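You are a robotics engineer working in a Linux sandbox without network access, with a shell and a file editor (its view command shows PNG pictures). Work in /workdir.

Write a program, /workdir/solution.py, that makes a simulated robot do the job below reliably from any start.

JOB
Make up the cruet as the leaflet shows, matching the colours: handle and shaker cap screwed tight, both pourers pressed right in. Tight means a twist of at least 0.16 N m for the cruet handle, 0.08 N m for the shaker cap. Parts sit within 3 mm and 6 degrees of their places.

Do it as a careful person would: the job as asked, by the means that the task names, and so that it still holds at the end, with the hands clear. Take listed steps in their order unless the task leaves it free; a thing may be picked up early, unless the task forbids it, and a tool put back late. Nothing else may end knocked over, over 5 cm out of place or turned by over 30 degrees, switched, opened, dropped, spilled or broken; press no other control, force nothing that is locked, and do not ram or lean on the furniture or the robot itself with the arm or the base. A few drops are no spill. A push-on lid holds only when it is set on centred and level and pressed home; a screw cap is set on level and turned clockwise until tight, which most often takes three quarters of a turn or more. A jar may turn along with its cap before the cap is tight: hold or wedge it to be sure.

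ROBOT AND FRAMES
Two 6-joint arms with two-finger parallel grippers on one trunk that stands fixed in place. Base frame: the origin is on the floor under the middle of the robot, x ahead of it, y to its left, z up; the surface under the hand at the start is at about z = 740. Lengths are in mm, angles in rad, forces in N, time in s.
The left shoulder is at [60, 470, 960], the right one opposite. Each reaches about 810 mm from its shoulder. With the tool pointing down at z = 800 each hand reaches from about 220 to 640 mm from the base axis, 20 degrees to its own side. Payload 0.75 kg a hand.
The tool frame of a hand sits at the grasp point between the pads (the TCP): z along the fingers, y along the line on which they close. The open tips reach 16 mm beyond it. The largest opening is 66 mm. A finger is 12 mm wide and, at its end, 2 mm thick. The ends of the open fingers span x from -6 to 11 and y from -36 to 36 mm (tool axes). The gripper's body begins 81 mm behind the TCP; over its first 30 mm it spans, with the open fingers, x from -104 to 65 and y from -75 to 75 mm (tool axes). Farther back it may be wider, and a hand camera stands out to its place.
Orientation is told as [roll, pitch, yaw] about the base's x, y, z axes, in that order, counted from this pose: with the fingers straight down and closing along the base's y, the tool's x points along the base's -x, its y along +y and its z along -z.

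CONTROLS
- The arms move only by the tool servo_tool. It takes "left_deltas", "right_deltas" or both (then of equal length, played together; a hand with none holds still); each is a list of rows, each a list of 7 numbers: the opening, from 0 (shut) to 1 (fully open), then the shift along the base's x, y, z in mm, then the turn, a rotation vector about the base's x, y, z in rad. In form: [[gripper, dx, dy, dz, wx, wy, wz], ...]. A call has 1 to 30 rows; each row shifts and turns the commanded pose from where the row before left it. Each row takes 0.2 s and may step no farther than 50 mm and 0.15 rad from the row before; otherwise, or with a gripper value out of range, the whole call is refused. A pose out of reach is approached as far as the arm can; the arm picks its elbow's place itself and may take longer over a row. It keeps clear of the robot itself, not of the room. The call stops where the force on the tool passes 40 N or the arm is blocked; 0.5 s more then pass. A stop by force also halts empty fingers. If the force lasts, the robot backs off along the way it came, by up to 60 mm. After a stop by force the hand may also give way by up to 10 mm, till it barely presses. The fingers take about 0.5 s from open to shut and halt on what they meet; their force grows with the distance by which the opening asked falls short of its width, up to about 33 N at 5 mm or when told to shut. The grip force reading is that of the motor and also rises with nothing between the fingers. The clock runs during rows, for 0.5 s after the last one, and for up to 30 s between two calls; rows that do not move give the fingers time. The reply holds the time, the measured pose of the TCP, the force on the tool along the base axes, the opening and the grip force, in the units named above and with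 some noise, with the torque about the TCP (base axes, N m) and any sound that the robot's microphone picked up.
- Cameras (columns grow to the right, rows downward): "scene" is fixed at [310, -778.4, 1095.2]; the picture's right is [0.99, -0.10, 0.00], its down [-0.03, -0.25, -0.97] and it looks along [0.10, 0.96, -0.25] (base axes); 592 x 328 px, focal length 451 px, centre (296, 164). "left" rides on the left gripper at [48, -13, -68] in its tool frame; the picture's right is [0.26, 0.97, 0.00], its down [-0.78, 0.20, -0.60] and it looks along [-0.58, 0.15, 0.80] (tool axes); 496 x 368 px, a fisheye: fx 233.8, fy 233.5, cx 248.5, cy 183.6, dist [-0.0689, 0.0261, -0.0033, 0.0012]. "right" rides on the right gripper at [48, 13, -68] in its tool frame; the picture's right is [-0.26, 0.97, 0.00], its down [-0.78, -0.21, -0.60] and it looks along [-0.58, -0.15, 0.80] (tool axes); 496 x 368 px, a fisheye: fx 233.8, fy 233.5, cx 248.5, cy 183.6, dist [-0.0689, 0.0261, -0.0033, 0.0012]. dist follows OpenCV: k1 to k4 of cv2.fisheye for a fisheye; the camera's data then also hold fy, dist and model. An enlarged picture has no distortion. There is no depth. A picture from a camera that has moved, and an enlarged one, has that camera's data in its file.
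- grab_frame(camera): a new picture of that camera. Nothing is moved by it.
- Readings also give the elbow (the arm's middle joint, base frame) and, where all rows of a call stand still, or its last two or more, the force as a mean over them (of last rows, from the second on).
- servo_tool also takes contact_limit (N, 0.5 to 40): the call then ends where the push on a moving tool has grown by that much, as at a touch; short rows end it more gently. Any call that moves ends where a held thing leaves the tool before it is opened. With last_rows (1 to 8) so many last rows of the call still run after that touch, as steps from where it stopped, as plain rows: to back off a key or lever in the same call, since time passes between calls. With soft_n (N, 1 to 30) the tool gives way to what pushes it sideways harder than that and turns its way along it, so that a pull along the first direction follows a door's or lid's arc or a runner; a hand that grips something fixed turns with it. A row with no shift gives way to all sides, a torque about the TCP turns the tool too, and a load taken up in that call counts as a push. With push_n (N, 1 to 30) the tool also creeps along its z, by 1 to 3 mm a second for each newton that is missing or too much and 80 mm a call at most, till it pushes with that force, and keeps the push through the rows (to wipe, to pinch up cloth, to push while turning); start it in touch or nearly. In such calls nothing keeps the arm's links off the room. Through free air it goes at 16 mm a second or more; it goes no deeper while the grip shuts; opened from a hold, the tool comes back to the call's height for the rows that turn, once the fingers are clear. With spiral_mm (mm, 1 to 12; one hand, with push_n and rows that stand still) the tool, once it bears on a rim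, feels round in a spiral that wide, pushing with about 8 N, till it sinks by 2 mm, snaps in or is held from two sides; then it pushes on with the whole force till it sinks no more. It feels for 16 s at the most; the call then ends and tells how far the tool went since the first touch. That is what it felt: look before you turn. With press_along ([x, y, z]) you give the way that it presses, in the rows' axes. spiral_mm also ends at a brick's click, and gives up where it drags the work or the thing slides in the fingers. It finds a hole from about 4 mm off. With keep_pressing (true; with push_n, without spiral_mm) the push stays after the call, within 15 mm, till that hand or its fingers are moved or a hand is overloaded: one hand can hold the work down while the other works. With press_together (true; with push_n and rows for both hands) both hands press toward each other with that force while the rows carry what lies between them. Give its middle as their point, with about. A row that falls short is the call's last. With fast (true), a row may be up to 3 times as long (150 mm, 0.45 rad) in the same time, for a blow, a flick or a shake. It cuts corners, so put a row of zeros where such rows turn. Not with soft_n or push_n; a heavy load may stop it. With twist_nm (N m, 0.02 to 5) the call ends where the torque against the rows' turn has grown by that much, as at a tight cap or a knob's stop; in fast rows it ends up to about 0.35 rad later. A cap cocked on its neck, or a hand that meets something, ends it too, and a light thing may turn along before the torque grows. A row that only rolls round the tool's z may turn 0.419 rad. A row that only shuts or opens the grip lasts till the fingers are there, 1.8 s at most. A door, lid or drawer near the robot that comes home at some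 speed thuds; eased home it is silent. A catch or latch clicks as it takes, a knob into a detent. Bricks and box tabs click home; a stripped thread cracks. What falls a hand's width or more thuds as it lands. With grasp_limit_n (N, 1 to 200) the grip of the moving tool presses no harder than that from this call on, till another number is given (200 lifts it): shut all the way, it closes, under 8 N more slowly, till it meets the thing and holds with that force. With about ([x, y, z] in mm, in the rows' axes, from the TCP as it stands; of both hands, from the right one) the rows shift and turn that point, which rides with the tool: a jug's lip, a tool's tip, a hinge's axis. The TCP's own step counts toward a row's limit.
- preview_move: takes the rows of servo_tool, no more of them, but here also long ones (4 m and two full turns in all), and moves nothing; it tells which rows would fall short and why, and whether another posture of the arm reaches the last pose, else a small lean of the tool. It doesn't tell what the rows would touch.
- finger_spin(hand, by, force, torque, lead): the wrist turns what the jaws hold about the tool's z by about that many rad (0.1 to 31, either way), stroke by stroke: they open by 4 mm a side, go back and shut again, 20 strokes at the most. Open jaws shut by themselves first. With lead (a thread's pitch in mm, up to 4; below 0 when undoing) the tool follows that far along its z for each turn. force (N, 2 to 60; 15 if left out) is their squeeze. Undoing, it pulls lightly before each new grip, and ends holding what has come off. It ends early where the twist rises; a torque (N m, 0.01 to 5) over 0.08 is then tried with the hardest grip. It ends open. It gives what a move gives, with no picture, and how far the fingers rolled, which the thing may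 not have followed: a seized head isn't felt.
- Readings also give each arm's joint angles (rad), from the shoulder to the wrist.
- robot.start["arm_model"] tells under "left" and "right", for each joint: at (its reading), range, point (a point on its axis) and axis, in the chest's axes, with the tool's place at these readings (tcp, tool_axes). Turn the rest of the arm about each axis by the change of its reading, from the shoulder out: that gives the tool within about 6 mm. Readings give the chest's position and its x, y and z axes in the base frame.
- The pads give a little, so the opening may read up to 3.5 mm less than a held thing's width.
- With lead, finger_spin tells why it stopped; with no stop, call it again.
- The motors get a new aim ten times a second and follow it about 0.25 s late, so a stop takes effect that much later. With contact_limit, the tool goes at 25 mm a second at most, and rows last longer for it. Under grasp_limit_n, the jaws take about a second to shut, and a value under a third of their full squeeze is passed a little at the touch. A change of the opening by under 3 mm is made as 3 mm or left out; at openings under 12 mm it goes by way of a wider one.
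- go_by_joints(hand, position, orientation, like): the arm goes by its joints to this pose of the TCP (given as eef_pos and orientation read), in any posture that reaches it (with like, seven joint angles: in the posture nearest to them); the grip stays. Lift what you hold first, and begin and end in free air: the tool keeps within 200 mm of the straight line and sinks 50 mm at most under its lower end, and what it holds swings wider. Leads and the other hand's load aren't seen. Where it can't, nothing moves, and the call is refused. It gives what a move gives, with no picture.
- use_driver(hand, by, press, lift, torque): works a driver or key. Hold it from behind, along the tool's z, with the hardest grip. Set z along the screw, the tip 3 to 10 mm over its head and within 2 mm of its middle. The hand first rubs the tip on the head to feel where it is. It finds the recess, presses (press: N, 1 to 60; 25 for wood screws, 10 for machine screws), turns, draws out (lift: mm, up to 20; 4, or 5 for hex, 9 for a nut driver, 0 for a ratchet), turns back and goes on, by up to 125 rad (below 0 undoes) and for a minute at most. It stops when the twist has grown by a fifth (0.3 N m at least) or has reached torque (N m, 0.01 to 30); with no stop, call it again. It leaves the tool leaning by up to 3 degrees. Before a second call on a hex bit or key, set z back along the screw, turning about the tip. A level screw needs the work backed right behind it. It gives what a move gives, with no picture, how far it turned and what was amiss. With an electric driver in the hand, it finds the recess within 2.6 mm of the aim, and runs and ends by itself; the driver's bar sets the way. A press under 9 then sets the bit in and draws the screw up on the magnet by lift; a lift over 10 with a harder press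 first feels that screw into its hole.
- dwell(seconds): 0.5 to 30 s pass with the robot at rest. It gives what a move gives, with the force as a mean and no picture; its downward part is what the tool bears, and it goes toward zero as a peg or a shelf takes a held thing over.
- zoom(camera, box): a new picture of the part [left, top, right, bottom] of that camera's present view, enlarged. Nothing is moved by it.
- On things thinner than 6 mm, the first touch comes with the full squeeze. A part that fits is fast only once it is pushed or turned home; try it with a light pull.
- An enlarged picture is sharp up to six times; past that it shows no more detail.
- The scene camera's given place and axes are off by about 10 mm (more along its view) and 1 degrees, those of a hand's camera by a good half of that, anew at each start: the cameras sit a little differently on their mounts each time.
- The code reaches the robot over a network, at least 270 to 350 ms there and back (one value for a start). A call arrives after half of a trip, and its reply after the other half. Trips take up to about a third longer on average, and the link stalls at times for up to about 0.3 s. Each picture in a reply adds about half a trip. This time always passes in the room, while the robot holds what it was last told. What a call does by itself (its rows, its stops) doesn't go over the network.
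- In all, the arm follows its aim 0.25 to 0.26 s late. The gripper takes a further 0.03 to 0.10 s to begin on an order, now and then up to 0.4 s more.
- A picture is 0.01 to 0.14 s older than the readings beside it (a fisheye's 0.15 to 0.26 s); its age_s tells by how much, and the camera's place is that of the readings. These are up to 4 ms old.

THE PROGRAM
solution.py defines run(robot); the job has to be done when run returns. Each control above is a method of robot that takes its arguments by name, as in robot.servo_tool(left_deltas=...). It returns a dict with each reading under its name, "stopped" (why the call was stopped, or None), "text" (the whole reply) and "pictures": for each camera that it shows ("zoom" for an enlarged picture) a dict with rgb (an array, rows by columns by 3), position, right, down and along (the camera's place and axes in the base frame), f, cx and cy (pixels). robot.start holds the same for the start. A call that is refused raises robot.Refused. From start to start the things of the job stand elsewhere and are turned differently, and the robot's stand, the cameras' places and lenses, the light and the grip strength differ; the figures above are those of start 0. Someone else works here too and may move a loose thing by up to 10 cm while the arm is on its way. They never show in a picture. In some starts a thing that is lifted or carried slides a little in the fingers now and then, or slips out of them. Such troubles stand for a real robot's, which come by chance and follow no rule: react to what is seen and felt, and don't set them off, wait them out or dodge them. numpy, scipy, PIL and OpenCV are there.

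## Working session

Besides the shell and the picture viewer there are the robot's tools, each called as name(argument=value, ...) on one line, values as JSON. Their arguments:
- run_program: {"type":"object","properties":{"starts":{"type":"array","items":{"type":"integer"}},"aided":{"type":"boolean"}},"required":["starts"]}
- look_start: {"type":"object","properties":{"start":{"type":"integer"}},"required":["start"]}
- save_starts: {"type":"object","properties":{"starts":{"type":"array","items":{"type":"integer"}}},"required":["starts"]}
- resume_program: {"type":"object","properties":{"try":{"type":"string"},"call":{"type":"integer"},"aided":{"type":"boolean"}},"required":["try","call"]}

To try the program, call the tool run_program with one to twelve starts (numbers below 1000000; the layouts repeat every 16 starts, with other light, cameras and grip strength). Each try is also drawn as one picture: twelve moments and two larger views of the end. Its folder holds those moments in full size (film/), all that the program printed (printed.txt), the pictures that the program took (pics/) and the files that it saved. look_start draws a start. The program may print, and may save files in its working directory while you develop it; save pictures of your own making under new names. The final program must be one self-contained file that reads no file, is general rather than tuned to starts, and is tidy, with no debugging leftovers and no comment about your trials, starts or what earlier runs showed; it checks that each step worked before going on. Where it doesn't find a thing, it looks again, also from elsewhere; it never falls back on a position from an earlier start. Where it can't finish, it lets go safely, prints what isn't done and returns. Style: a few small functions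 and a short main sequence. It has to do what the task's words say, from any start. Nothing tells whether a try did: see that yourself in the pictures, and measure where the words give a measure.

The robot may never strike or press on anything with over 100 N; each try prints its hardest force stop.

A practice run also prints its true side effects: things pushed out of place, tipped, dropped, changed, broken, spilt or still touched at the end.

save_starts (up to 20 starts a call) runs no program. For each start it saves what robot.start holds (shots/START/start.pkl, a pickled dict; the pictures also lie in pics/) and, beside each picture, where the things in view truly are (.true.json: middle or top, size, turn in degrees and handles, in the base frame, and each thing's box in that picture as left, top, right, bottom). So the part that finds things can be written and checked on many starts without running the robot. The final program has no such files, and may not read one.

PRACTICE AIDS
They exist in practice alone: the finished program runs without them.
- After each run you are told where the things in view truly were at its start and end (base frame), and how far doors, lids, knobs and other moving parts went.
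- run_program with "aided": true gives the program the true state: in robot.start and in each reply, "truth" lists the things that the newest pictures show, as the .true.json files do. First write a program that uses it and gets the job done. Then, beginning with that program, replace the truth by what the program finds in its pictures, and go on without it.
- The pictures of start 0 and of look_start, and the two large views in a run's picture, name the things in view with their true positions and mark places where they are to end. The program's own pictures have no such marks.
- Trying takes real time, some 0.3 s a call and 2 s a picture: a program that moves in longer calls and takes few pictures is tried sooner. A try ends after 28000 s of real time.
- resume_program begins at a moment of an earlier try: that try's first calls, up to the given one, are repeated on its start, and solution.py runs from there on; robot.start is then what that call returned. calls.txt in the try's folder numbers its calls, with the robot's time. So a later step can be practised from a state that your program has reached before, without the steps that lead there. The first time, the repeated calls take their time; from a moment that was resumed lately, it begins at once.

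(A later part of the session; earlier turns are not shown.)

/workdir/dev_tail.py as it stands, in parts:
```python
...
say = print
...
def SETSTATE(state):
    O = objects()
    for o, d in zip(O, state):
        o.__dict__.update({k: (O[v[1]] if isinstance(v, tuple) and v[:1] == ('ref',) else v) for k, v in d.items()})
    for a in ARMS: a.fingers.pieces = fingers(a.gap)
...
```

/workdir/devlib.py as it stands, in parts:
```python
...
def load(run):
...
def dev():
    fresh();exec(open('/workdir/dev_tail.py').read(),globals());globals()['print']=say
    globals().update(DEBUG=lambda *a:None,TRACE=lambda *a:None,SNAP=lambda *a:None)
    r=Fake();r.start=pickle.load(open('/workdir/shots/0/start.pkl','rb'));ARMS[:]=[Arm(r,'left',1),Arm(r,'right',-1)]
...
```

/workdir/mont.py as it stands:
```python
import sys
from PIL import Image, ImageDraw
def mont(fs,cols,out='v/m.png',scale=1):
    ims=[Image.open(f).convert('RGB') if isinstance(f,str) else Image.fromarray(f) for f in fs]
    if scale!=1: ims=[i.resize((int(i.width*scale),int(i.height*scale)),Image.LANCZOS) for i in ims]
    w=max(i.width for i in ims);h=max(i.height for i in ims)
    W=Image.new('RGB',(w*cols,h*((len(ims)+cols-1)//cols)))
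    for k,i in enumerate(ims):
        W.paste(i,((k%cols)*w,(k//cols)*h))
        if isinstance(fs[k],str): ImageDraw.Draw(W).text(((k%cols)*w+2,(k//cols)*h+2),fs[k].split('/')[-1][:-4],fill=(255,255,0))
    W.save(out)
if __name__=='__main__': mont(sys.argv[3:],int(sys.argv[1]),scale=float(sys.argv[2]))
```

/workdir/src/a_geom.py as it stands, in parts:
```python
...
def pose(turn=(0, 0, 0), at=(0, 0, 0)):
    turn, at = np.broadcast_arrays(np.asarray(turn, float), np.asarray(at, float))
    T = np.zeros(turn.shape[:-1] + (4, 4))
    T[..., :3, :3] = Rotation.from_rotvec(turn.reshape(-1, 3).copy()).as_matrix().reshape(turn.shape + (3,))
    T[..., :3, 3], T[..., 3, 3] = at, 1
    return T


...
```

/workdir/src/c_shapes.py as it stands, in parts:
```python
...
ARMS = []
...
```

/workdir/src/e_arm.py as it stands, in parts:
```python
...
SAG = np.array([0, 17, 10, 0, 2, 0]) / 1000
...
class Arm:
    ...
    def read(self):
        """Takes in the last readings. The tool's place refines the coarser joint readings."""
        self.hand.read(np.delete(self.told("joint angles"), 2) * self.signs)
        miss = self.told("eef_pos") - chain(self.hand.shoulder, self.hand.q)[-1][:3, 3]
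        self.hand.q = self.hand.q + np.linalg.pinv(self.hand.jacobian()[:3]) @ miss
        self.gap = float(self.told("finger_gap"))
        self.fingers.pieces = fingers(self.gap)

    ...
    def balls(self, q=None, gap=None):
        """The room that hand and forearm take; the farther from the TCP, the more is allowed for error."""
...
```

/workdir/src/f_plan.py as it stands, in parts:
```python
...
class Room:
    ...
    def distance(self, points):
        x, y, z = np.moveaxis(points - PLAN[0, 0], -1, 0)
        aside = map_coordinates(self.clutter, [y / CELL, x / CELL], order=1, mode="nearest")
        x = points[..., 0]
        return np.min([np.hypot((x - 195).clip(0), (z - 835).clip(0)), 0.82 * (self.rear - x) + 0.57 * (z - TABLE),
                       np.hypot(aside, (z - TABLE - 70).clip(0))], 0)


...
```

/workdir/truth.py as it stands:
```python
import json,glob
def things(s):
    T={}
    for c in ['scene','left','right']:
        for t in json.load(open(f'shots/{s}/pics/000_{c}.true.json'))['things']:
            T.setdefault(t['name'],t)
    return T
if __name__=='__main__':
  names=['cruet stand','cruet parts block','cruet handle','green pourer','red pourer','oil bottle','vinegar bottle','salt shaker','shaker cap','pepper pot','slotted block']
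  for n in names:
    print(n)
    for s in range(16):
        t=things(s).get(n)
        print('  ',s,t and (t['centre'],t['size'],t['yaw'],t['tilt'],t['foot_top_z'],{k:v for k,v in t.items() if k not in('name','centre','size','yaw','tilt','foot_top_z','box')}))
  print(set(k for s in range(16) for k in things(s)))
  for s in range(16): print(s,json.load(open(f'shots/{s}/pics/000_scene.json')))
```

run_program(starts=[32,35,37,38,39,41,42,43,44,45,46,47], aided=true)

```text
start 32: the program ran to its end; ended at 1857 s after 967 calls; force stops 0; side effects: none; picture: runs/030_start32/film.png
truly, at the start (base frame, mm): cruet stand middle [460.0, 23.0, 756.0], turned -89.0 degrees; oil bottle middle [465.0, 197.0, 793.0], turned 21.0 degrees; vinegar bottle middle [369.0, -204.0, 793.0], turned -140.0 degrees; salt shaker middle [398.0, 200.0, 767.0], turned -84.0 degrees; pepper pot middle [473.0, -201.0, 769.0], turned -108.0 degrees; cruet handle middle [593.0, 25.0, 826.0], turned 90.0 degrees; green pourer middle [607.0, 204.0, 751.0], turned 176.0 degrees; red pourer middle [607.0, -108.0, 751.0], turned 88.0 degrees; shaker cap middle [340.0, 141.0, 747.0], turned 75.0 degrees; cruet parts block middle [593.0, 25.0, 751.0], turned -90.0 degrees
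truly, at the end (base frame, mm): cruet stand middle [442.0, 38.0, 756.0], turned -81.0 degrees; oil bottle middle [433.0, 96.0, 807.0], turned -61.0 degrees; vinegar bottle middle [451.0, -19.0, 807.0], turned 107.0 degrees; salt shaker middle [392.0, 30.0, 781.0], turned 67.0 degrees; pepper pot middle [493.0, 46.0, 783.0], turned -88.0 degrees; cruet handle middle [442.0, 38.0, 839.0], turned 50.0 degrees; green pourer middle [433.0, 96.0, 876.0], turned 86.0 degrees; red pourer middle [451.0, -19.0, 876.0], turned -124.0 degrees; shaker cap middle [392.0, 30.0, 808.0], turned -161.0 degrees; burner bar middle [583.0, -326.0, 775.0], turned -90.0 degrees; burner bar middle [583.0, -292.0, 775.0], turned -90.0 degrees; burner bar middle [583.0, -258.0, 775.0], turned -90.0 degrees
! 45 the handle slipped out of the fingers
left: [] calls 967
real 2367 cpu 181

start 35: the program ran to its end; ended at 3799 s after 1678 calls; force stops 0; side effects: none; picture: runs/030_start35/film.png
truly, at the start (base frame, mm): cruet stand middle [353.0, 10.0, 756.0], turned -84.0 degrees; oil bottle middle [408.0, 198.0, 793.0], turned 103.0 degrees; vinegar bottle middle [501.0, -148.0, 793.0], turned 77.0 degrees; salt shaker middle [329.0, 230.0, 767.0], turned 165.0 degrees; pepper pot middle [482.0, -66.0, 769.0], turned 33.0 degrees; cruet handle middle [522.0, 74.0, 826.0], turned 103.0 degrees; green pourer middle [525.0, 176.0, 751.0], turned 95.0 degrees; red pourer middle [554.0, -79.0, 751.0], turned 84.0 degrees; shaker cap middle [261.0, 159.0, 747.0], turned -176.0 degrees; cruet parts block middle [522.0, 74.0, 751.0], turned -77.0 degrees; burner bar middle [533.0, -258.0, 775.0], turned -90.0 degrees; burner bar middle [533.0, -292.0, 775.0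], turned -90.0 degrees; burner bar middle [533.0, -326.0, 775.0], turned -90.0 degrees; slotted block middle [533.0, -292.0, 751.0], turned -90.0 degrees; cruet leaflet middle [720.0, 18.0, 873.0], turned -85.0 degrees; thumb nut middle [648.0, -275.0, 747.0], turned 90.0 degrees
truly, at the end (base frame, mm): cruet stand middle [350.0, -3.0, 756.0], turned -85.0 degrees; oil bottle middle [361.0, 29.0, 801.0], turned 36.0 degrees; vinegar bottle middle [356.0, -60.0, 807.0], turned 171.0 degrees; salt shaker middle [301.0, -6.0, 781.0], turned 20.0 degrees; pepper pot middle [401.0, 2.0, 784.0], turned 132.0 degrees; cruet handle middle [350.0, -3.0, 839.0], turned 48.0 degrees; green pourer middle [393.0, -24.0, 831.0], turned 48.0 degrees; red pourer middle [356.0, -60.0, 876.0], turned -95.0 degrees; shaker cap middle [341.0, 144.0, 747.0], turned 164.0 degrees; burner bar middle [533.0, -326.0, 775.0], turned -90.0 degrees; burner bar middle [533.0, -292.0, 775.0], turned -90.0 degrees; burner bar middle [533.0, -258.0, 775.0], turned -90.0 degrees; slotted block middle [533.0, -292.0, 751.0], turned -90.0 degrees; burner frame middle [555.0, -500.0, 794.0], turned -90.0 degrees
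! 241 the pepper pot slipped out of the fingers
  return _methods._mean(a, axis=axis, dtype=dtype,
  ret = um.true_divide(
! 696 the shaker cap isn't where it was
! 738 missed the shaker cap
! 829 can't find the green pourer
! 917 can't find the oil bottle
! 978 the oil bottle isn't where it was
! 1064 can't find the green pourer
! 1151 can't find the oil bottle, green pourer
! 1240 can't find the oil bottle, green pourer
! 1327 can't find the green pourer
! 1417 can't find the green pourer
! 1503 can't find the green pourer
! 1589 can't find the green pourer
! 1677 can't find the green pourer
left: ['oil bottle', 'green pourer', 'shaker cap'] calls 1678
real 4509 cpu 483

start 37: the program ran to its end; ended at 1681 s after 838 calls; force stops 0; side effects: none; picture: runs/030_start37/film.png
truly, at the start (base frame, mm): cruet stand middle [398.0, 75.0, 756.0], turned -90.0 degrees; oil bottle middle [553.0, 236.0, 793.0], turned -75.0 degrees; vinegar bottle middle [259.0, -110.0, 793.0], turned 12.0 degrees; salt shaker middle [444.0, 262.0, 767.0], turned -128.0 degrees; pepper pot middle [398.0, -200.0, 769.0], turned -91.0 degrees; cruet handle middle [561.0, 85.0, 826.0], turned 87.0 degrees; green pourer middle [564.0, 144.0, 779.0], turned -93.0 degrees; red pourer middle [499.0, -102.0, 751.0], turned -110.0 degrees; shaker cap middle [339.0, 243.0, 747.0], turned 79.0 degrees; burner bar middle [533.0, -208.0, 775.0], turned -90.0 degrees; burner bar middle [533.0, -242.0, 775.0], turned -90.0 degrees; burner bar middle [533.0, -276.0, 775.0], turned -90.0 degrees; slotted block middle [533.0, -242.0, 751.0], turned -90.0 degrees; cruet parts block middle [561.0, 85.0, 751.0], turned -93.0 degrees; thumb nut middle [648.0, -225.0, 747.0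], turned 90.0 degrees; thumb nut middle [648.0, -285.0, 747.0], turned 90.0 degrees
truly, at the end (base frame, mm): cruet stand middle [387.0, 80.0, 756.0], turned -101.0 degrees; oil bottle middle [398.0, 137.0, 807.0], turned -166.0 degrees; vinegar bottle middle [376.0, 24.0, 807.0], turned 89.0 degrees; salt shaker middle [338.0, 89.0, 781.0], turned 166.0 degrees; pepper pot middle [437.0, 72.0, 783.0], turned 79.0 degrees; cruet handle middle [387.0, 80.0, 839.0], turned 7.0 degrees; green pourer middle [398.0, 137.0, 876.0], turned 172.0 degrees; red pourer middle [376.0, 24.0, 876.0], turned -94.0 degrees; shaker cap middle [338.0, 89.0, 808.0], turned -37.0 degrees; burner bar middle [533.0, -276.0, 775.0], turned -90.0 degrees; burner bar middle [533.0, -242.0, 775.0], turned -90.0 degrees; burner frame middle [555.0, -450.0, 794.0], turned -90.0 degrees; burner bar middle [533.0, -208.0, 775.0], turned -90.0 degrees; slotted block middle [533.0, -242.0, 751.0], turned -90.0 degrees
! 207 no free way for the arm
left: [] calls 838
real 2256 cpu 132

start 38: the program ran to its end; ended at 1684 s after 847 calls; force stops 0; side effects: none; picture: runs/030_start38/film.png
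truly, at the start (base frame, mm): cruet stand middle [448.0, 75.0, 756.0], turned -90.0 degrees; oil bottle middle [490.0, 249.0, 793.0], turned -106.0 degrees; vinegar bottle middle [497.0, -157.0, 793.0], turned -104.0 degrees; salt shaker middle [396.0, 248.0, 767.0], turned 116.0 degrees; pepper pot middle [294.0, -75.0, 769.0], turned -142.0 degrees; cruet handle middle [593.0, 75.0, 826.0], turned 90.0 degrees; green pourer middle [615.0, 206.0, 751.0], turned -133.0 degrees; red pourer middle [559.0, 0.0, 751.0], turned 21.0 degrees; shaker cap middle [285.0, 97.0, 747.0], turned 95.0 degrees; cruet parts block middle [593.0, 75.0, 751.0], turned -90.0 degrees; burner bar middle [583.0, -208.0, 775.0], turned -90.0 degrees; burner bar middle [583.0, -242.0, 775.0], turned -90.0 degrees
truly, at the end (base frame, mm): cruet stand middle [384.0, 38.0, 756.0], turned -87.0 degrees; oil bottle middle [381.0, 95.0, 807.0], turned 163.0 degrees; vinegar bottle middle [387.0, -21.0, 807.0], turned -13.0 degrees; salt shaker middle [334.0, 34.0, 781.0], turned -178.0 degrees; pepper pot middle [434.0, 40.0, 783.0], turned -174.0 degrees; cruet handle middle [384.0, 38.0, 839.0], turned 21.0 degrees; green pourer middle [380.0, 95.0, 876.0], turned 12.0 degrees; red pourer middle [387.0, -21.0, 876.0], turned -117.0 degrees; shaker cap middle [334.0, 34.0, 808.0], turned -70.0 degrees; burner bar middle [583.0, -276.0, 775.0], turned -90.0 degrees; burner bar middle [583.0, -242.0, 775.0], turned -90.0 degrees; burner frame middle [605.0, -450.0, 794.0], turned -90.0 degrees
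! 259 no free way for the arm
left: [] calls 847
real 2259 cpu 164

start 39: the program ran to its end; ended at 1860 s after 762 calls; force stops 1, the hardest at 40 N; side effects: none; picture: runs/030_start39/film.png
truly, at the start (base frame, mm): cruet stand middle [384.0, 32.0, 756.0], turned -89.0 degrees; oil bottle middle [411.0, 209.0, 793.0], turned 51.0 degrees; vinegar bottle middle [463.0, -123.0, 793.0], turned -129.0 degrees; salt shaker middle [334.0, 227.0, 767.0], turned 91.0 degrees; pepper pot middle [299.0, -170.0, 769.0], turned 139.0 degrees; cruet handle middle [544.0, 75.0, 826.0], turned 92.0 degrees; green pourer middle [502.0, 131.0, 751.0], turned 149.0 degrees; red pourer middle [560.0, -154.0, 751.0], turned 82.0 degrees; shaker cap middle [263.0, 190.0, 747.0], turned 92.0 degrees; burner bar middle [533.0, -258.0, 775.0], turned -90.0 degrees; burner bar middle [533.0, -292.0, 775.0], turned -90.0 degrees; burner bar middle [533.0, -326.0, 775.0], turned -90.0 degrees; slotted block middle [533.0, -292.0, 751.0], turned -90.0 degrees; thumb nut middle [648.0, -275.0, 747.0], turned 90.0 degrees; cruet parts block middle [544.0, 75.0, 751.0], turned -88.0 degrees; thumb nut middle [648.0, -335.0, 747.0], turned 90.0 degrees
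truly, at the end (base frame, mm): cruet stand middle [381.0, 10.0, 756.0], turned -93.0 degrees; oil bottle middle [482.0, 120.0, 764.0], turned 26.0 degrees; vinegar bottle middle [463.0, -123.0, 793.0], turned -129.0 degrees; salt shaker middle [334.0, 227.0, 767.0], turned 91.0 degrees; pepper pot middle [614.0, -148.0, 756.0], turned -27.0 degrees; cruet handle middle [381.0, 10.0, 839.0], turned 21.0 degrees; red pourer middle [558.0, -173.0, 752.0], turned -97.0 degrees; shaker cap middle [263.0, 190.0, 747.0], turned 92.0 degrees; burner bar middle [533.0, -326.0, 775.0], turned -90.0 degrees; burner bar middle [533.0, -292.0, 775.0], turned -90.0 degrees; burner bar middle [533.0, -258.0, 775.0], turned -90.0 degrees; slotted block middle [533.0, -292.0, 751.0], turned -90.0 degrees; burner frame middle [555.0, -500.0, 794.0], turned -90.0 degrees
! 215 no free way for the arm
! 265 no free way for the arm
! 339 no free way for the arm
! 417 the pepper pot isn't right home
! 460 missed the pepper pot
! 503 missed the pepper pot
! 539 the arm was stopped on its way
! 581 missed the pepper pot
! 616 the pepper pot isn't where it was
! 649 the pepper pot isn't where it was
! 678 no hand can bring the pepper pot to its place
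! 706 no hand can bring the pepper pot to its place
! 734 no hand can bring the pepper pot to its place
! 762 no hand can bring the pepper pot to its place
left: ['pepper pot', 'oil bottle', 'vinegar bottle', 'green pourer', 'red pourer', 'salt shaker', 'shaker cap'] calls 762
real 2267 cpu 228

start 41: the program ran to its end; ended at 1622 s after 830 calls; force stops 0; side effects: none; picture: runs/030_start41/film.png
truly, at the start (base frame, mm): cruet stand middle [384.0, -18.0, 756.0], turned -91.0 degrees; oil bottle middle [527.0, 145.0, 793.0], turned -176.0 degrees; vinegar bottle middle [423.0, -179.0, 793.0], turned 30.0 degrees; salt shaker middle [415.0, 164.0, 767.0], turned -164.0 degrees; pepper pot middle [347.0, -271.0, 769.0], turned 121.0 degrees; cruet handle middle [554.0, -15.0, 826.0], turned 87.0 degrees; green pourer middle [496.0, 49.0, 751.0], turned -22.0 degrees; red pourer middle [508.0, -207.0, 751.0], turned 141.0 degrees; shaker cap middle [246.0, 192.0, 747.0], turned 10.0 degrees; burner bar middle [533.0, -308.0, 775.0], turned -90.0 degrees; burner bar middle [533.0, -342.0, 775.0], turned -90.0 degrees; burner bar middle [533.0, -376.0, 775.0], turned -90.0 degrees; slotted block middle [533.0, -342.0, 751.0], turned -90.0 degrees; cruet parts block middle [554.0, -15.0, 751.0], turned -93.0 degrees; thumb nut middle [648.0, -325.0, 747.0], turned 90.0 degrees; thumb nut middle [648.0, -385.0, 747.0], turned 90.0 degrees
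truly, at the end (base frame, mm): cruet stand middle [383.0, -18.0, 756.0], turned -91.0 degrees; oil bottle middle [385.0, 40.0, 807.0], turned 92.0 degrees; salt shaker middle [333.0, -18.0, 781.0], turned 31.0 degrees; pepper pot middle [434.0, -19.0, 783.0], turned 158.0 degrees; cruet handle middle [383.0, -18.0, 839.0], turned 46.0 degrees; green pourer middle [385.0, 40.0, 876.0], turned 66.0 degrees; shaker cap middle [333.0, -18.0, 808.0], turned 142.0 degrees; burner bar middle [533.0, -376.0, 775.0], turned -90.0 degrees; burner bar middle [533.0, -342.0, 775.0], turned -90.0 degrees; burner bar middle [533.0, -308.0, 775.0], turned -90.0 degrees; slotted block middle [533.0, -342.0, 751.0], turned -90.0 degrees; burner frame middle [555.0, -550.0, 794.0], turned -90.0 degrees
! 221 no free way for the arm
left: [] calls 830
real 2217 cpu 136

start 42: the program ran to its end; ended at 1806 s after 753 calls; force stops 0; side effects: none; picture: runs/030_start42/film.png
truly, at the start (base frame, mm): cruet stand middle [448.0, 25.0, 756.0], turned -90.0 degrees; oil bottle middle [318.0, 91.0, 793.0], turned -147.0 degrees; vinegar bottle middle [485.0, -128.0, 793.0], turned 38.0 degrees; salt shaker middle [456.0, 214.0, 767.0], turned 79.0 degrees; pepper pot middle [394.0, -151.0, 769.0], turned -10.0 degrees; cruet handle middle [597.0, 119.0, 826.0], turned 100.0 degrees; green pourer middle [586.0, 178.0, 779.0], turned -80.0 degrees; red pourer middle [585.0, -133.0, 751.0], turned 5.0 degrees; shaker cap middle [358.0, 221.0, 747.0], turned 57.0 degrees; burner bar middle [583.0, -258.0, 775.0], turned -90.0 degrees; burner bar middle [583.0, -292.0, 775.0], turned -90.0 degrees; slotted block middle [583.0, -292.0, 751.0], turned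 -90.0 degrees; burner bar middle [583.0, -326.0, 775.0], turned -90.0 degrees; cruet parts block middle [597.0, 119.0, 751.0], turned -80.0 degrees
truly, at the end (base frame, mm): cruet stand middle [430.0, 4.0, 756.0], turned -82.0 degrees; oil bottle middle [318.0, 91.0, 793.0], turned -147.0 degrees; vinegar bottle middle [485.0, -131.0, 793.0], turned 38.0 degrees; salt shaker middle [456.0, 214.0, 767.0], turned 79.0 degrees; pepper pot middle [483.0, -88.0, 760.0], turned 117.0 degrees; cruet handle middle [430.0, 4.0, 839.0], turned 68.0 degrees; green pourer middle [584.0, 179.0, 779.0], turned -80.0 degrees; red pourer middle [585.0, -133.0, 751.0], turned 5.0 degrees; shaker cap middle [358.0, 221.0, 747.0], turned 57.0 degrees; burner bar middle [583.0, -326.0, 775.0], turned -90.0 degrees; burner bar middle [583.0, -292.0, 775.0], turned -90.0 degrees; burner bar middle [583.0, -258.0, 775.0], turned -90.0 degrees; slotted block middle [583.0, -292.0, 751.0], turned -90.0 degrees
! 308 no free way for the arm
! 401 the pepper pot isn't right home
! 434 no hand can bring the pepper pot to its place
! 463 no hand can bring the pepper pot to its place
! 492 no hand can bring the pepper pot to its place
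! 521 no hand can bring the pepper pot to its place
! 550 no hand can bring the pepper pot to its place
! 579 no hand can bring the pepper pot to its place
! 608 no hand can bring the pepper pot to its place
! 637 no hand can bring the pepper pot to its place
! 666 no hand can bring the pepper pot to its place
! 695 no hand can bring the pepper pot to its place
! 724 no hand can bring the pepper pot to its place
! 753 no hand can bring the pepper pot to its place
left: ['pepper pot', 'oil bottle', 'vinegar bottle', 'green pourer', 'red pourer', 'salt shaker', 'shaker cap'] calls 753
real 2266 cpu 312

start 43: the program ran to its end; ended at 1850 s after 932 calls; force stops 0; side effects: none; picture: runs/030_start43/film.png
truly, at the start (base frame, mm): cruet stand middle [388.0, 79.0, 756.0], turned -102.0 degrees; oil bottle middle [437.0, 235.0, 793.0], turned -162.0 degrees; vinegar bottle middle [404.0, -212.0, 793.0], turned -38.0 degrees; salt shaker middle [251.0, 166.0, 767.0], turned 6.0 degrees; pepper pot middle [361.0, -71.0, 769.0], turned 76.0 degrees; cruet handle middle [563.0, 54.0, 826.0], turned 81.0 degrees; green pourer middle [572.0, 114.0, 779.0], turned -99.0 degrees; red pourer middle [548.0, -106.0, 751.0], turned 13.0 degrees; shaker cap middle [272.0, 244.0, 747.0], turned 71.0 degrees; cruet parts block middle [563.0, 54.0, 751.0], turned -99.0 degrees; burner bar middle [533.0, -208.0, 775.0], turned -90.0 degrees; burner bar middle [533.0, -242.0, 775.0], turned -90.0 degrees; burner bar middle [533.0, -276.0, 775.0], turned -90.0 degrees; slotted block middle [533.0, -242.0, 751.0], turned -90.0 degrees
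truly, at the end (base frame, mm): cruet stand middle [382.0, 81.0, 756.0], turned -106.0 degrees; oil bottle middle [398.0, 137.0, 807.0], turned 98.0 degrees; vinegar bottle middle [367.0, 26.0, 807.0], turned 28.0 degrees; salt shaker middle [335.0, 95.0, 781.0], turned -64.0 degrees; pepper pot middle [430.0, 67.0, 783.0], turned -41.0 degrees; cruet handle middle [382.0, 81.0, 839.0], turned -5.0 degrees; green pourer middle [398.0, 137.0, 876.0], turned 157.0 degrees; red pourer middle [367.0, 26.0, 876.0], turned -163.0 degrees; shaker cap middle [335.0, 95.0, 808.0], turned -51.0 degrees; burner bar middle [533.0, -276.0, 775.0], turned -90.0 degrees; burner bar middle [533.0, -242.0, 775.0], turned -90.0 degrees; burner frame middle [555.0, -450.0, 794.0], turned -90.0 degrees; burner bar middle [533.0, -208.0, 775.0], turned -90.0 degrees; slotted block middle [533.0, -242.0, 751.0], turned -90.0 degrees
! 567 the shaker cap isn't where it was
left: [] calls 932
real 2401 cpu 169

start 44: the program ran to its end; ended at 2418 s after 1155 calls; force stops 1, the hardest at 40 N; side effects: none; picture: runs/030_start44/film.png
truly, at the start (base frame, mm): cruet stand middle [367.0, 4.0, 756.0], turned 1.0 degrees; oil bottle middle [567.0, 143.0, 793.0], turned -3.0 degrees; vinegar bottle middle [416.0, -243.0, 793.0], turned 3.0 degrees; salt shaker middle [470.0, 128.0, 767.0], turned -90.0 degrees; pepper pot middle [332.0, -169.0, 769.0], turned 45.0 degrees; cruet handle middle [579.0, -60.0, 826.0], turned 77.0 degrees; green pourer middle [546.0, 70.0, 751.0], turned 68.0 degrees; red pourer middle [401.0, -129.0, 751.0], turned -144.0 degrees; shaker cap middle [261.0, 173.0, 747.0], turned 105.0 degrees; cruet parts block middle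 [579.0, -60.0, 751.0], turned -103.0 degrees; burner bar middle [533.0, -308.0, 775.0], turned -90.0 degrees; burner bar middle [533.0, -342.0, 775.0], turned -90.0 degrees; slotted block middle [533.0, -342.0, 751.0], turned -90.0 degrees; burner bar middle [533.0, -376.0, 775.0], turned -90.0 degrees; cruet leaflet middle [747.0, -69.0, 873.0], turned -92.0 degrees
truly, at the end (base frame, mm): cruet stand middle [359.0, -17.0, 756.0], turned 5.0 degrees; oil bottle middle [302.0, -21.0, 807.0], turned 45.0 degrees; vinegar bottle middle [417.0, -12.0, 807.0], turned 168.0 degrees; salt shaker middle [363.0, -67.0, 781.0], turned 98.0 degrees; pepper pot middle [356.0, 32.0, 783.0], turned -84.0 degrees; cruet handle middle [360.0, -17.0, 839.0], turned 81.0 degrees; red pourer middle [404.0, 131.0, 752.0], turned -123.0 degrees; shaker cap middle [363.0, -67.0, 808.0], turned -148.0 degrees; burner bar middle [533.0, -376.0, 775.0], turned -90.0 degrees; burner bar middle [533.0, -342.0, 775.0], turned -90.0 degrees; burner bar middle [533.0, -308.0, 775.0], turned -90.0 degrees; slotted block middle [533.0, -342.0, 751.0], turned -90.0 degrees; burner frame middle [555.0, -550.0, 794.0], turned -90.0 degrees
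! 44 the handle slipped out of the fingers
! 322 no free way for the arm
! 340 no free way for the arm
! 389 no free way for the arm
! 407 no free way for the arm
! 458 no free way for the arm
! 476 no free way for the arm
  return _methods._mean(a, axis=axis, dtype=dtype,
  ret = um.true_divide(
! 882 no hand can bring the shaker cap to its place
solution.py:1236: RuntimeWarning: invalid value encountered in arccos
  DEBUG(' pick', thing.name, arm.name, grip.width, 'tilt', np.degrees(np.arccos(-tool[2, 2])).round() * np.sign(-tool[2, 0]))
left: [] calls 1155
real 3177 cpu 291

start 45: the program ran to its end; ended at 2599 s after 1233 calls; force stops 0; side effects: none; picture: runs/030_start45/film.png
truly, at the start (base frame, mm): cruet stand middle [366.0, 126.0, 756.0], turned -91.0 degrees; oil bottle middle [466.0, 307.0, 793.0], turned -8.0 degrees; vinegar bottle middle [527.0, -76.0, 793.0], turned 149.0 degrees; salt shaker middle [338.0, 269.0, 767.0], turned 41.0 degrees; pepper pot middle [415.0, -62.0, 769.0], turned -10.0 degrees; cruet handle middle [526.0, 115.0, 826.0], turned 88.0 degrees; green pourer middle [570.0, 269.0, 751.0], turned 31.0 degrees; red pourer middle [524.0, 55.0, 779.0], turned -92.0 degrees; shaker cap middle [245.0, 254.0, 747.0], turned 109.0 degrees; cruet parts block middle [526.0, 115.0, 751.0], turned -92.0 degrees; cruet leaflet middle [744.0, 110.0, 873.0], turned -83.0 degrees; burner bar middle [533.0, -158.0, 775.0], turned -90.0 degrees; burner bar middle [533.0, -192.0, 775.0], turned -90.0 degrees; burner bar middle [533.0, -226.0, 775.0], turned -90.0 degrees; slotted block middle [533.0, -192.0, 751.0], turned -90.0 degrees
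truly, at the end (base frame, mm): cruet stand middle [357.0, 127.0, 756.0], turned -102.0 degrees; oil bottle middle [368.0, 184.0, 807.0], turned -34.0 degrees; vinegar bottle middle [345.0, 70.0, 807.0], turned -160.0 degrees; salt shaker middle [308.0, 137.0, 781.0], turned 156.0 degrees; pepper pot middle [406.0, 116.0, 783.0], turned -95.0 degrees; cruet handle middle [357.0, 127.0, 839.0], turned -14.0 degrees; green pourer middle [368.0, 184.0, 876.0], turned -10.0 degrees; red pourer middle [345.0, 70.0, 876.0], turned -35.0 degrees; shaker cap middle [308.0, 137.0, 808.0], turned 48.0 degrees; burner frame middle [555.0, -400.0, 794.0], turned -90.0 degrees; burner bar middle [533.0, -226.0, 775.0], turned -90.0 degrees; burner bar middle [533.0, -192.0, 775.0], turned -90.0 degrees; burner bar middle [533.0, -574.0, 775.0], turned -90.0 degrees; burner bar middle [533.0, -158.0, 775.0], turned -90.0 degrees
! 208 no free way for the arm
! 294 no free way for the arm
! 355 the oil bottle slipped out of the fingers
! 450 the vinegar bottle slipped out of the fingers
! 997 the salt shaker isn't right home
! 1025 the salt shaker isn't right home
! 1053 the salt shaker isn't right home
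! 1081 the salt shaker isn't right home
! 1109 the salt shaker isn't right home
! 1137 the salt shaker isn't right home
! 1165 the salt shaker isn't right home
! 1197 the salt shaker isn't where it was
! 1231 the salt shaker isn't where it was
left: ['salt shaker', 'shaker cap'] calls 1233
real 3210 cpu 245

start 46: the program ran to its end; ended at 1026 s after 394 calls; force stops 0; side effects: none; picture: runs/030_start46/film.png
truly, at the start (base frame, mm): cruet stand middle [386.0, 113.0, 756.0], turned -93.0 degrees; oil bottle middle [579.0, 308.0, 793.0], turned -3.0 degrees; vinegar bottle middle [351.0, -137.0, 793.0], turned 83.0 degrees; salt shaker middle [409.0, 318.0, 767.0], turned 36.0 degrees; pepper pot middle [327.0, -28.0, 769.0], turned -145.0 degrees; cruet handle middle [603.0, 83.0, 752.0], turned 176.0 degrees; green pourer middle [535.0, 187.0, 779.0], turned -83.0 degrees; red pourer middle [557.0, -37.0, 751.0], turned -90.0 degrees; shaker cap middle [278.0, 264.0, 747.0], turned 75.0 degrees; cruet parts block middle [543.0, 128.0, 751.0], turned -83.0 degrees; burner bar middle [533.0, -158.0, 775.0], turned -90.0 degrees; burner bar middle [533.0, -192.0, 775.0], turned -90.0 degrees; burner bar middle [533.0, -226.0, 775.0], turned -90.0 degrees; slotted block middle [533.0, -192.0, 751.0], turned -90.0 degrees; cruet leaflet middle [740.0, 68.0, 873.0], turned -92.0 degrees
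truly, at the end (base frame, mm): cruet stand middle [386.0, 113.0, 756.0], turned -93.0 degrees; oil bottle middle [579.0, 308.0, 793.0], turned -3.0 degrees; vinegar bottle middle [351.0, -137.0, 793.0], turned 83.0 degrees; salt shaker middle [409.0, 318.0, 767.0], turned 36.0 degrees; pepper pot middle [327.0, -28.0, 769.0], turned -145.0 degrees; cruet handle middle [603.0, 83.0, 752.0], turned 176.0 degrees; green pourer middle [535.0, 187.0, 779.0], turned -83.0 degrees; red pourer middle [557.0, -37.0, 751.0], turned -90.0 degrees; shaker cap middle [278.0, 264.0, 747.0], turned 75.0 degrees; burner frame middle [555.0, -400.0, 794.0], turned -90.0 degrees; burner bar middle [533.0, -226.0, 775.0], turned -90.0 degrees; burner bar middle [533.0, -192.0, 775.0], turned -90.0 degrees; burner bar middle [533.0, -574.0, 775.0], turned -90.0 degrees; burner bar middle [533.0, -158.0, 775.0], turned -90.0 degrees; slotted block middle [533.0, -192.0, 751.0], turned -90.0 degrees
! 30 no hand can bring the handle to its place
! 58 no hand can bring the handle to its place
! 86 no hand can bring the handle to its place
! 114 no hand can bring the handle to its place
! 142 no hand can bring the handle to its place
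! 170 no hand can bring the handle to its place
! 198 no hand can bring the handle to its place
! 226 no hand can bring the handle to its place
! 254 no hand can bring the handle to its place
! 282 no hand can bring the handle to its place
! 310 no hand can bring the handle to its place
! 338 no hand can bring the handle to its place
! 366 no hand can bring the handle to its place
! 394 no hand can bring the handle to its place
left: ['handle', 'pepper pot', 'oil bottle', 'vinegar bottle', 'green pourer', 'red pourer', 'salt shaker', 'shaker cap'] calls 394
real 1200 cpu 141

start 47: the program ran to its end; ended at 1343 s after 550 calls; force stops 0; side effects: cr pepper is still touched; picture: runs/030_start47/film.png
truly, at the start (base frame, mm): cruet stand middle [442.0, 29.0, 756.0], turned -83.0 degrees; oil bottle middle [589.0, 192.0, 793.0], turned -89.0 degrees; vinegar bottle middle [524.0, -178.0, 793.0], turned 1.0 degrees; salt shaker middle [405.0, 178.0, 767.0], turned 177.0 degrees; pepper pot middle [406.0, -181.0, 769.0], turned -30.0 degrees; cruet handle middle [593.0, 22.0, 826.0], turned 96.0 degrees; green pourer middle [509.0, 185.0, 751.0], turned -84.0 degrees; red pourer middle [610.0, -74.0, 751.0], turned -105.0 degrees; shaker cap middle [291.0, 89.0, 747.0], turned 103.0 degrees; cruet parts block middle [593.0, 22.0, 751.0], turned -84.0 degrees; burner bar middle [583.0, -258.0, 775.0], turned -90.0 degrees; burner bar middle [583.0, -292.0, 775.0], turned -90.0 degrees; burner bar middle [583.0, -326.0, 775.0], turned -90.0 degrees; slotted block middle [583.0, -292.0, 751.0], turned -90.0 degrees
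truly, at the end (base frame, mm): cruet stand middle [402.0, -39.0, 756.0], turned -75.0 degrees; oil bottle middle [589.0, 192.0, 793.0], turned -89.0 degrees; vinegar bottle middle [524.0, -178.0, 793.0], turned 1.0 degrees; salt shaker middle [405.0, 178.0, 767.0], turned 177.0 degrees; pepper pot middle [242.0, -380.0, 1028.0], turned -17.0 degrees; cruet handle middle [402.0, -39.0, 839.0], turned 61.0 degrees; green pourer middle [509.0, 185.0, 751.0], turned -84.0 degrees; red pourer middle [610.0, -74.0, 751.0], turned -105.0 degrees; shaker cap middle [291.0, 89.0, 747.0], turned 103.0 degrees; burner bar middle [583.0, -326.0, 775.0], turned -90.0 degrees; burner bar middle [583.0, -292.0, 775.0], turned -90.0 degrees; burner bar middle [583.0, -258.0, 775.0], turned -90.0 degrees
! 61 the stand isn't where it was
! 346 no free way for the arm
! 364 no free way for the arm
! 381 there is no place to put the pepper pot down
! 398 there is no place to put the pepper pot down
! 414 there is no place to put the pepper pot down
! 431 there is no place to put the pepper pot down
! 448 there is no place to put the pepper pot down
! 464 there is no place to put the pepper pot down
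! 481 there is no place to put the pepper pot down
! 497 there is no place to put the pepper pot down
! 514 there is no place to put the pepper pot down
! 530 there is no place to put the pepper pot down
! 547 there is no place to put the pepper pot down
left: ['pepper pot', 'oil bottle', 'vinegar bottle', 'green pourer', 'red pourer', 'salt shaker', 'shaker cap'] calls 550
real 2036 cpu 257
```

```bash
cd /workdir; L(){ grep -v "  still\|# stock\|off seat" runs/030_start$1/log.txt | cut -c1-150; }; for s in 37 41 42; do echo == $s; L $s | awk '/MARK done handle/{f=1} /MARK done pepper|isn.t right/{if(f)exit} f' | head -42; done
```

```text
== 37
MARK done handle call 261 t 596.8
 fetch pepper pot 2.66
 pick pepper pot right 32 tilt -45.0
  route 6236.0
  look 266 pepper 0.54 pepper*3 0.54 pepper*8 0.53
  look 268 pepper 0.64 pepper*3 0.65 pepper*8 0.64
  # at pepper  err [ 4.9 -1.5 -0.4] tilt 1.1 0 true 398 -200 769 yaw -91
  gap 30.6 29.8 [1.5 1.7 0.7]
  off centre -0.0
  look 278 pepper 0.65 pepper*3 0.63 pepper*8 0.53
  # lifted pepper  err [ 3.9 -1.1  1.5] tilt 1.0 1 true 399 -201 806 yaw -91
  spin 0.87
  route 4395.0
  look 284 stand 0.70/0.65 pepper 0.80/0.75
  look 287 stand 0.69/0.68 pepper 0.65/0.70
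  # over pepper  err [-0.9  0.7  0.9] tilt 0.2 0 true 442 68 812 yaw 80
  look 305 stand 0.69/0.71 pepper 0.77/0.66
  down [1.1 0.2 0.2] [-3.6 -3.4  6.1]
  # down pepper  err [0.3 0.1 0.2] tilt 0.3 0 true 442 70 783 yaw 80
MARK down pepper pot call 305 t 680.0
  look 310 stand 0.69/0.70 pepper 0.78/0.66
  # released pepper  err [0.4 0.4 0. ] tilt 0.3 0 true 442 71 783 yaw 80
MARK mounted pepper pot call 310 t 686.7
  # done pepper  err [0.4 0.4 0. ] tilt 0.3 0 true 442 71 783 yaw 80
== 41
MARK done handle call 274 t 586.9
  route 659.0
 fetch pepper pot 2.89
 pick pepper pot right 32 tilt 30.0
  look 281 pepper 0.72
  look 283 pepper 0.71
  # at pepper  err [-2.8 -2.3 -0.7] tilt 0.5 0 true 347 -271 769 yaw 121
  gap 30.4 33.0 [-1.9 -1.6  2.8]
  off centre 0.8
  look 292 pepper 0.74
  # lifted pepper  err [-2.6 -2.6  0.6] tilt 0.1 0 true 347 -271 811 yaw 121
  spin 1.0
  route 593.0
  look 296 stand 0.61/0.73 stand*3 0.62/0.72 stand*8 0.62/0.72 pepper 0.52/0.57 pepper*3 0.70/0.56 pepper*8 0.60/0.61
  look 299 stand 0.61/0.76 stand*3 0.63/0.76 stand*8 0.62/0.76 pepper 0.50/0.61 pepper*3 0.57/0.59 pepper*8 0.56/0.14
  # over pepper  err [-0.8 -1.3  0.7] tilt 1.9 3 true 435 -21 813 yaw 156
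  look 315 stand 0.61/0.74 stand*3 0.60/0.75 stand*8 0.61/0.74 pepper 0.45/0.71 pepper*3 0.46/0.71 pepper*8 0.46/0.13
  down [1.4 0.5 2.8] [-10.4  -6.7   8.4]
  # down pepper  err [ 0.1 -1.3  0.4] tilt 2.7 2 true 435 -18 783 yaw 158
MARK down pepper pot call 315 t 661.6
  look 320 stand 0.63/0.72 stand*3 0.63/0.72 pepper 0.66/0.74
  # released pepper  err [ 0.1 -0.5 -0.2] tilt 0.1 0 true 436 -19 783 yaw 158
MARK mounted pepper pot call 320 t 668.6
  # done pepper  err [ 0.1 -0.5 -0.2] tilt 0.1 0 true 436 -19 783 yaw 158
== 42
MARK done handle call 290 t 580.2
 fetch pepper pot 2.35
 pick pepper pot left 32 tilt -40.0
  route 4728.0
  look 296 pepper 0.57 pepper*3 0.54 pepper*8 0.67
  look 298 pepper 0.59 pepper*3 0.59 pepper*8 0.59
  # at pepper  err [ 0.4 -2.  -0.2] tilt 0.8 0 true 394 -151 769 yaw -10
  gap 30.7 33.0 [-4.3  8.3  2.4]
  off centre 0.2
  look 308 pepper 0.68
  # lifted pepper  err [ 0.3 -1.8  1.6] tilt 1.2 0 true 393 -152 805 yaw -10
  spin 1.0
  route 51075.0
Trouble: no free way for the arm
MARK trouble call 308 t 622.3
  route 6125.0
MARK stock call 327 t 669.5
  spin 1.0
  route 7845.0
  look 332 stand 0.73/0.77 pepper 0.58/0.80 pepper*3 0.60/0.80 pepper*8 0.62/0.84
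  look 335 stand 0.73/0.74 pepper 0.71/0.92
  # over pepper  err [-0.2 -0.2  0.5] tilt 3.2 3 true 499 64 802 yaw -37
  look 339 stand 0.71/0.76 pepper 0.67/0.84
  down [ 8.1 19.   3.4] [2.1 2.4 5.1]
  # down pepper  err [-0.4 -0.   0.9] tilt 3.4 4 true 495 52 801 yaw -38
  route 449.0
  look 345 stand 0.73/0.70 pepper 0.82/0.70
  look 348 stand 0.70/0.73 pepper 0.93/0.82
  # over pepper  err [ 0.7 -0.1  1.3] tilt 7.2 7 true 459 95 808 yaw -32
  look 357 stand 0.09/0.08 stand*3 0.14/0.15 stand*8 0.65/0.71 pepper 0.63/0.80 pepper*3 0.69/0.79
  down [38.4  5.4 19.5] [-0.4  7.1 10.1]
  # down pepper  err [ 0.9 -0.7  0.7] tilt 19.9 20 true 486 44 786 yaw -25
  route 7701.0
  look 364 stand 0.38/0.51 stand*3 0.73/0.71 pepper 0.71/0.73
  look 367 stand 0.75/0.72 pepper 0.66/0.76
  # over pepper  err [0.4 0.7 0.7] tilt 14.4 14 true 523 8 830 yaw -34
  look 371 stand 0.74/0.64 stand*3 0.74/0.65 pepper 0.67/0.78
  down [ 4.9 48.3 12.9] [ 2.5 -2.   0.4]
  # down pepper  err [-0.4  0.8  0.6] tilt 13.1 13 true 484 8 830 yaw -43
  route 631.0
  look 377 stand 0.70/0.70 pepper 0.79/0.69
  look 380 stand 0.72/0.59 stand*3 0.72/0.60 stand*8 0.72/0.60 pepper 0.69/0.78
```

```bash
cd /workdir; L(){ grep -v "  still\|# stock\|off seat" runs/030_start$1/log.txt | cut -c1-150; }; for s in 37 41 38 39 45; do echo == $s; L $s | grep -B5 -m1 "^Trouble"; done; awk '$1>=332 && $1<=372' runs/030_start42/trace.txt | cut -c1-140; sed -n '333,340p' runs/030_start42/calls.txt | cut -c1-300
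```

```text
== 37
  gap 30.8 30.1 [ 1.4 -0.4  3.2]
  STOP 202 stopped in row 3 (left hand): the torque grew by the amount asked; the commanded pose is now the measured one
  twisted -12.0 [ 3.1 -3.3  3.5] [ 0.11  0.08 -0.3 ]
  wound [-3.7  3.5  7.5] [-0.24 -0.17  0.22]
  route 31397.0
Trouble: no free way for the arm
== 41
  gap 30.8 32.9 [4.7 7.9 3.6]
  STOP 216 stopped in row 2 (right hand): the torque grew by the amount asked; the commanded pose is now the measured one
  twisted -2.0 [4.3 6.5 3.1] [-0.16  0.08 -0.36]
  wound [-5.1 -7.5  9.6] [-0.04 -0.09  0.65]
  route 21008.0
Trouble: no free way for the arm
== 38
  off centre 0.2
  look 259 pepper 0.76
  # lifted pepper  err [-0.3  0.9 -0.3] tilt 3.3 0 true 294 -73 804 yaw -142
  spin 1.0
  route 32620.0
Trouble: no free way for the arm
== 39
  gap 30.6 24.9 [-1.   0.   2.2]
  STOP 210 stopped in row 5 (left hand): the torque grew by the amount asked; the commanded pose is now the measured one
  twisted -18.0 [ 1.9 -1.1  1.2] [ 0.03  0.04 -0.25]
  wound [ 3.3 -6.1 12.4] [-0.06  0.11  0.27]
  route 61526.0
Trouble: no free way for the arm
== 45
  gap 30.6 27.2 [ 1.8 -0.8  2.8]
  STOP 203 stopped in row 3 (left hand): the torque grew by the amount asked; the commanded pose is now the measured one
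  twisted -8.0 [-1.1  1.4 -1. ] [ 0.03 -0.02 -0.27]
  wound [ 1.8 -2.8 12.6] [0.03 0.12 0.22]
  route 12088.0
Trouble: no free way for the arm
335     glide 19.5 inf [-12.1 -15.    0.  -16.1  55.1 -99. ] [-7.4  3.8  3. ]
336     glide 19.8 13.5 [-13.4 -10.3   0.    4.3  61.6 -98.8] [-1.4  2.3  3.4]
337     glide 19.5 7.5 [ -8.6  -2.7   0.   30.2  56.9 -88.8] [2.1 2.4 5.1]
348     glide 26.5 inf [  26.8  -48.8    0.  -104.    72.2 -160. ] [ 1.5 -1.9 -0.3]
349     glide 11.0 20.5 [  11.   -40.8    0.  -121.7  154.3 -233.8] [-5.6  3.9  1.3]
350     glide 5.6 7.3 [  -1.7  -33.1    0.  -130.1  213.7 -293. ] [-7.   7.3  6.1]
351     glide 5.9 3.6 [  -7.9  -24.7    0.  -128.9  250.9 -324.6] [-9.3  9.8 12.2]
352     glide 6.1 1.6 [ -10.7  -19.5    0.  -125.9  265.5 -334. ] [-8.5 12.8 15.1]
353     glide 6.4 -0.4 [ -12.7  -13.8    0.  -109.6  279.5 -341.1] [-5.  12.2 14.9]
354     glide 6.5 -2.5 [ -12.3   -7.2    0.   -90.7  289.9 -330. ] [-2.4 10.  12.6]
355     glide 6.7 -4.7 [  -6.4    3.5    0.   -63.   290.4 -302.7] [-0.4  7.1 10.1]
367     glide 48.7 inf [ -46.     1.3    0.   155.5  197.7 -365.1] [-8.1  4.5  1.7]
368     glide 50.9 42.7 [ -18.9    3.5    0.   192.3  146.8 -245.1] [ 3.7 -3.1 -0.6]
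369     glide 48.6 36.7 [  -4.6    2.3    0.   203.1  121.5 -192. ] [ 2.5 -2.   0.4]
333 690.5 s servo_tool
334 690.8 s grab_frame
335 691.4 s grab_frame
336 693.4 s servo_tool
337 694.4 s servo_tool
338 694.8 s grab_frame
339 695.3 s grab_frame
340 698.3 s servo_tool
```

```bash
cd /workdir; cat > t17.py <<'E'
exec(open('devlib.py').read())
dev()
for a in sys.argv[1:]:
    run,ks=a.split(':')
    for k in ks.split(','):
        state=pickle.load(open('runs/%s/snap%03d.pkl'%(run,int(k)),'rb'))[0];SETSTATE(state)
        l,r=ARMS;A,B=l.balls(),r.balls()
        say(k,*['%s q %s aim-q %s tcp %s'%(a.name[0],a.hand.q.round(2),(a.aim+SAG-a.hand.q).round(2),a.hand.pose()[:3,3].round()) for a in ARMS],'gap',round((B.distance(A.centres)-A.radii).min()),sep='\n   ')
E
python3 t17.py 030_start42:308,332,335,339,345,348,357,364,367
```

```text
308
   l q [-1.04  1.01  0.87 -0.22  0.58 -2.81] aim-q [-0.   -0.04  0.03 -0.02 -0.03  0.02] tcp [ 389. -145.  824.]
   r q [ 0.45 -0.48  2.06 -0.02  1.52  0.  ] aim-q [-0.01  0.01  0.    0.01 -0.   -0.  ] tcp [ 259. -382. 1051.]
   gap
   259
332
   l q [-0.56  0.59  1.43 -0.45  0.99 -1.81] aim-q [ 0.1   0.26  0.06 -0.3  -0.16  0.75] tcp [458. 134. 858.]
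   r q [ 0.7   0.74  1.16  0.43  0.86 -0.92] aim-q [ 0.    0.01 -0.02  0.01  0.01 -0.  ] tcp [482. -33. 871.]
   gap
   96
335
   l q [-0.54  0.82  1.26 -0.85  0.87 -1.47] aim-q [ 0.09  0.33 -0.1  -0.26  0.03  0.72] tcp [497.  71. 820.]
   r q [ 0.7   0.74  1.16  0.43  0.86 -0.92] aim-q [ 0.    0.01 -0.02  0.01  0.01 -0.  ] tcp [483. -32. 870.]
   gap
   91
339
   l q [-0.55  0.83  1.27 -0.91  0.86 -1.41] aim-q [ 0.07  0.34 -0.1  -0.25  0.05  0.71] tcp [493.  60. 819.]
   r q [ 0.7   0.74  1.16  0.43  0.86 -0.92] aim-q [ 0.    0.01 -0.02  0.01  0.01 -0.  ] tcp [483. -31. 871.]
   gap
   80
345
   l q [-0.63  0.73  0.84 -0.54  1.19 -2.28] aim-q [ 0.08  0.07  0.38 -0.36 -0.28  0.84] tcp [501.  28. 979.]
   r q [ 1.13  0.61  1.56 -1.01  0.6   1.53] aim-q [ 0.01  0.01  0.01 -0.01 -0.    0.01] tcp [394.   1. 862.]
   gap
   66
348
   l q [-0.57  0.63  1.56 -0.79  0.72 -1.55] aim-q [ 0.11  0.32 -0.02 -0.4   0.    0.89] tcp [456. 100. 828.]
   r q [ 1.13  0.61  1.56 -1.01  0.6   1.53] aim-q [ 0.01  0.01  0.   -0.01 -0.    0.01] tcp [394.   0. 859.]
   gap
   67
357
   l q [-0.7   0.72  1.51 -0.79  0.36 -1.62] aim-q [ 0.06  0.34 -0.04 -0.81  0.1   1.26] tcp [479.  47. 805.]
   r q [ 1.13  0.61  1.56 -1.01  0.6   1.53] aim-q [ 0.    0.01  0.   -0.01 -0.    0.  ] tcp [393.   0. 858.]
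   gap
   27
364
   l q [-0.78  0.61  1.07 -0.2   0.86 -2.64] aim-q [ 0.08  0.07  0.37 -0.59 -0.41  1.  ] tcp [486.   5. 973.]
   r q [ 0.57  0.85  0.9   0.52  1.17 -1.34] aim-q [ 0.    0.02 -0.05  0.01  0.03  0.  ] tcp [517. -67. 886.]
   gap
   27
367
   l q [-0.58  0.86  1.21 -1.19  0.73 -1.21] aim-q [ 0.09  0.34 -0.12 -0.27  0.14  0.72] tcp [518.  17. 847.]
   r q [ 0.57  0.86  0.89  0.52  1.17 -1.34] aim-q [ 0.    0.02 -0.04  0.    0.03  0.  ] tcp [520. -68. 885.]
   gap
   61
```

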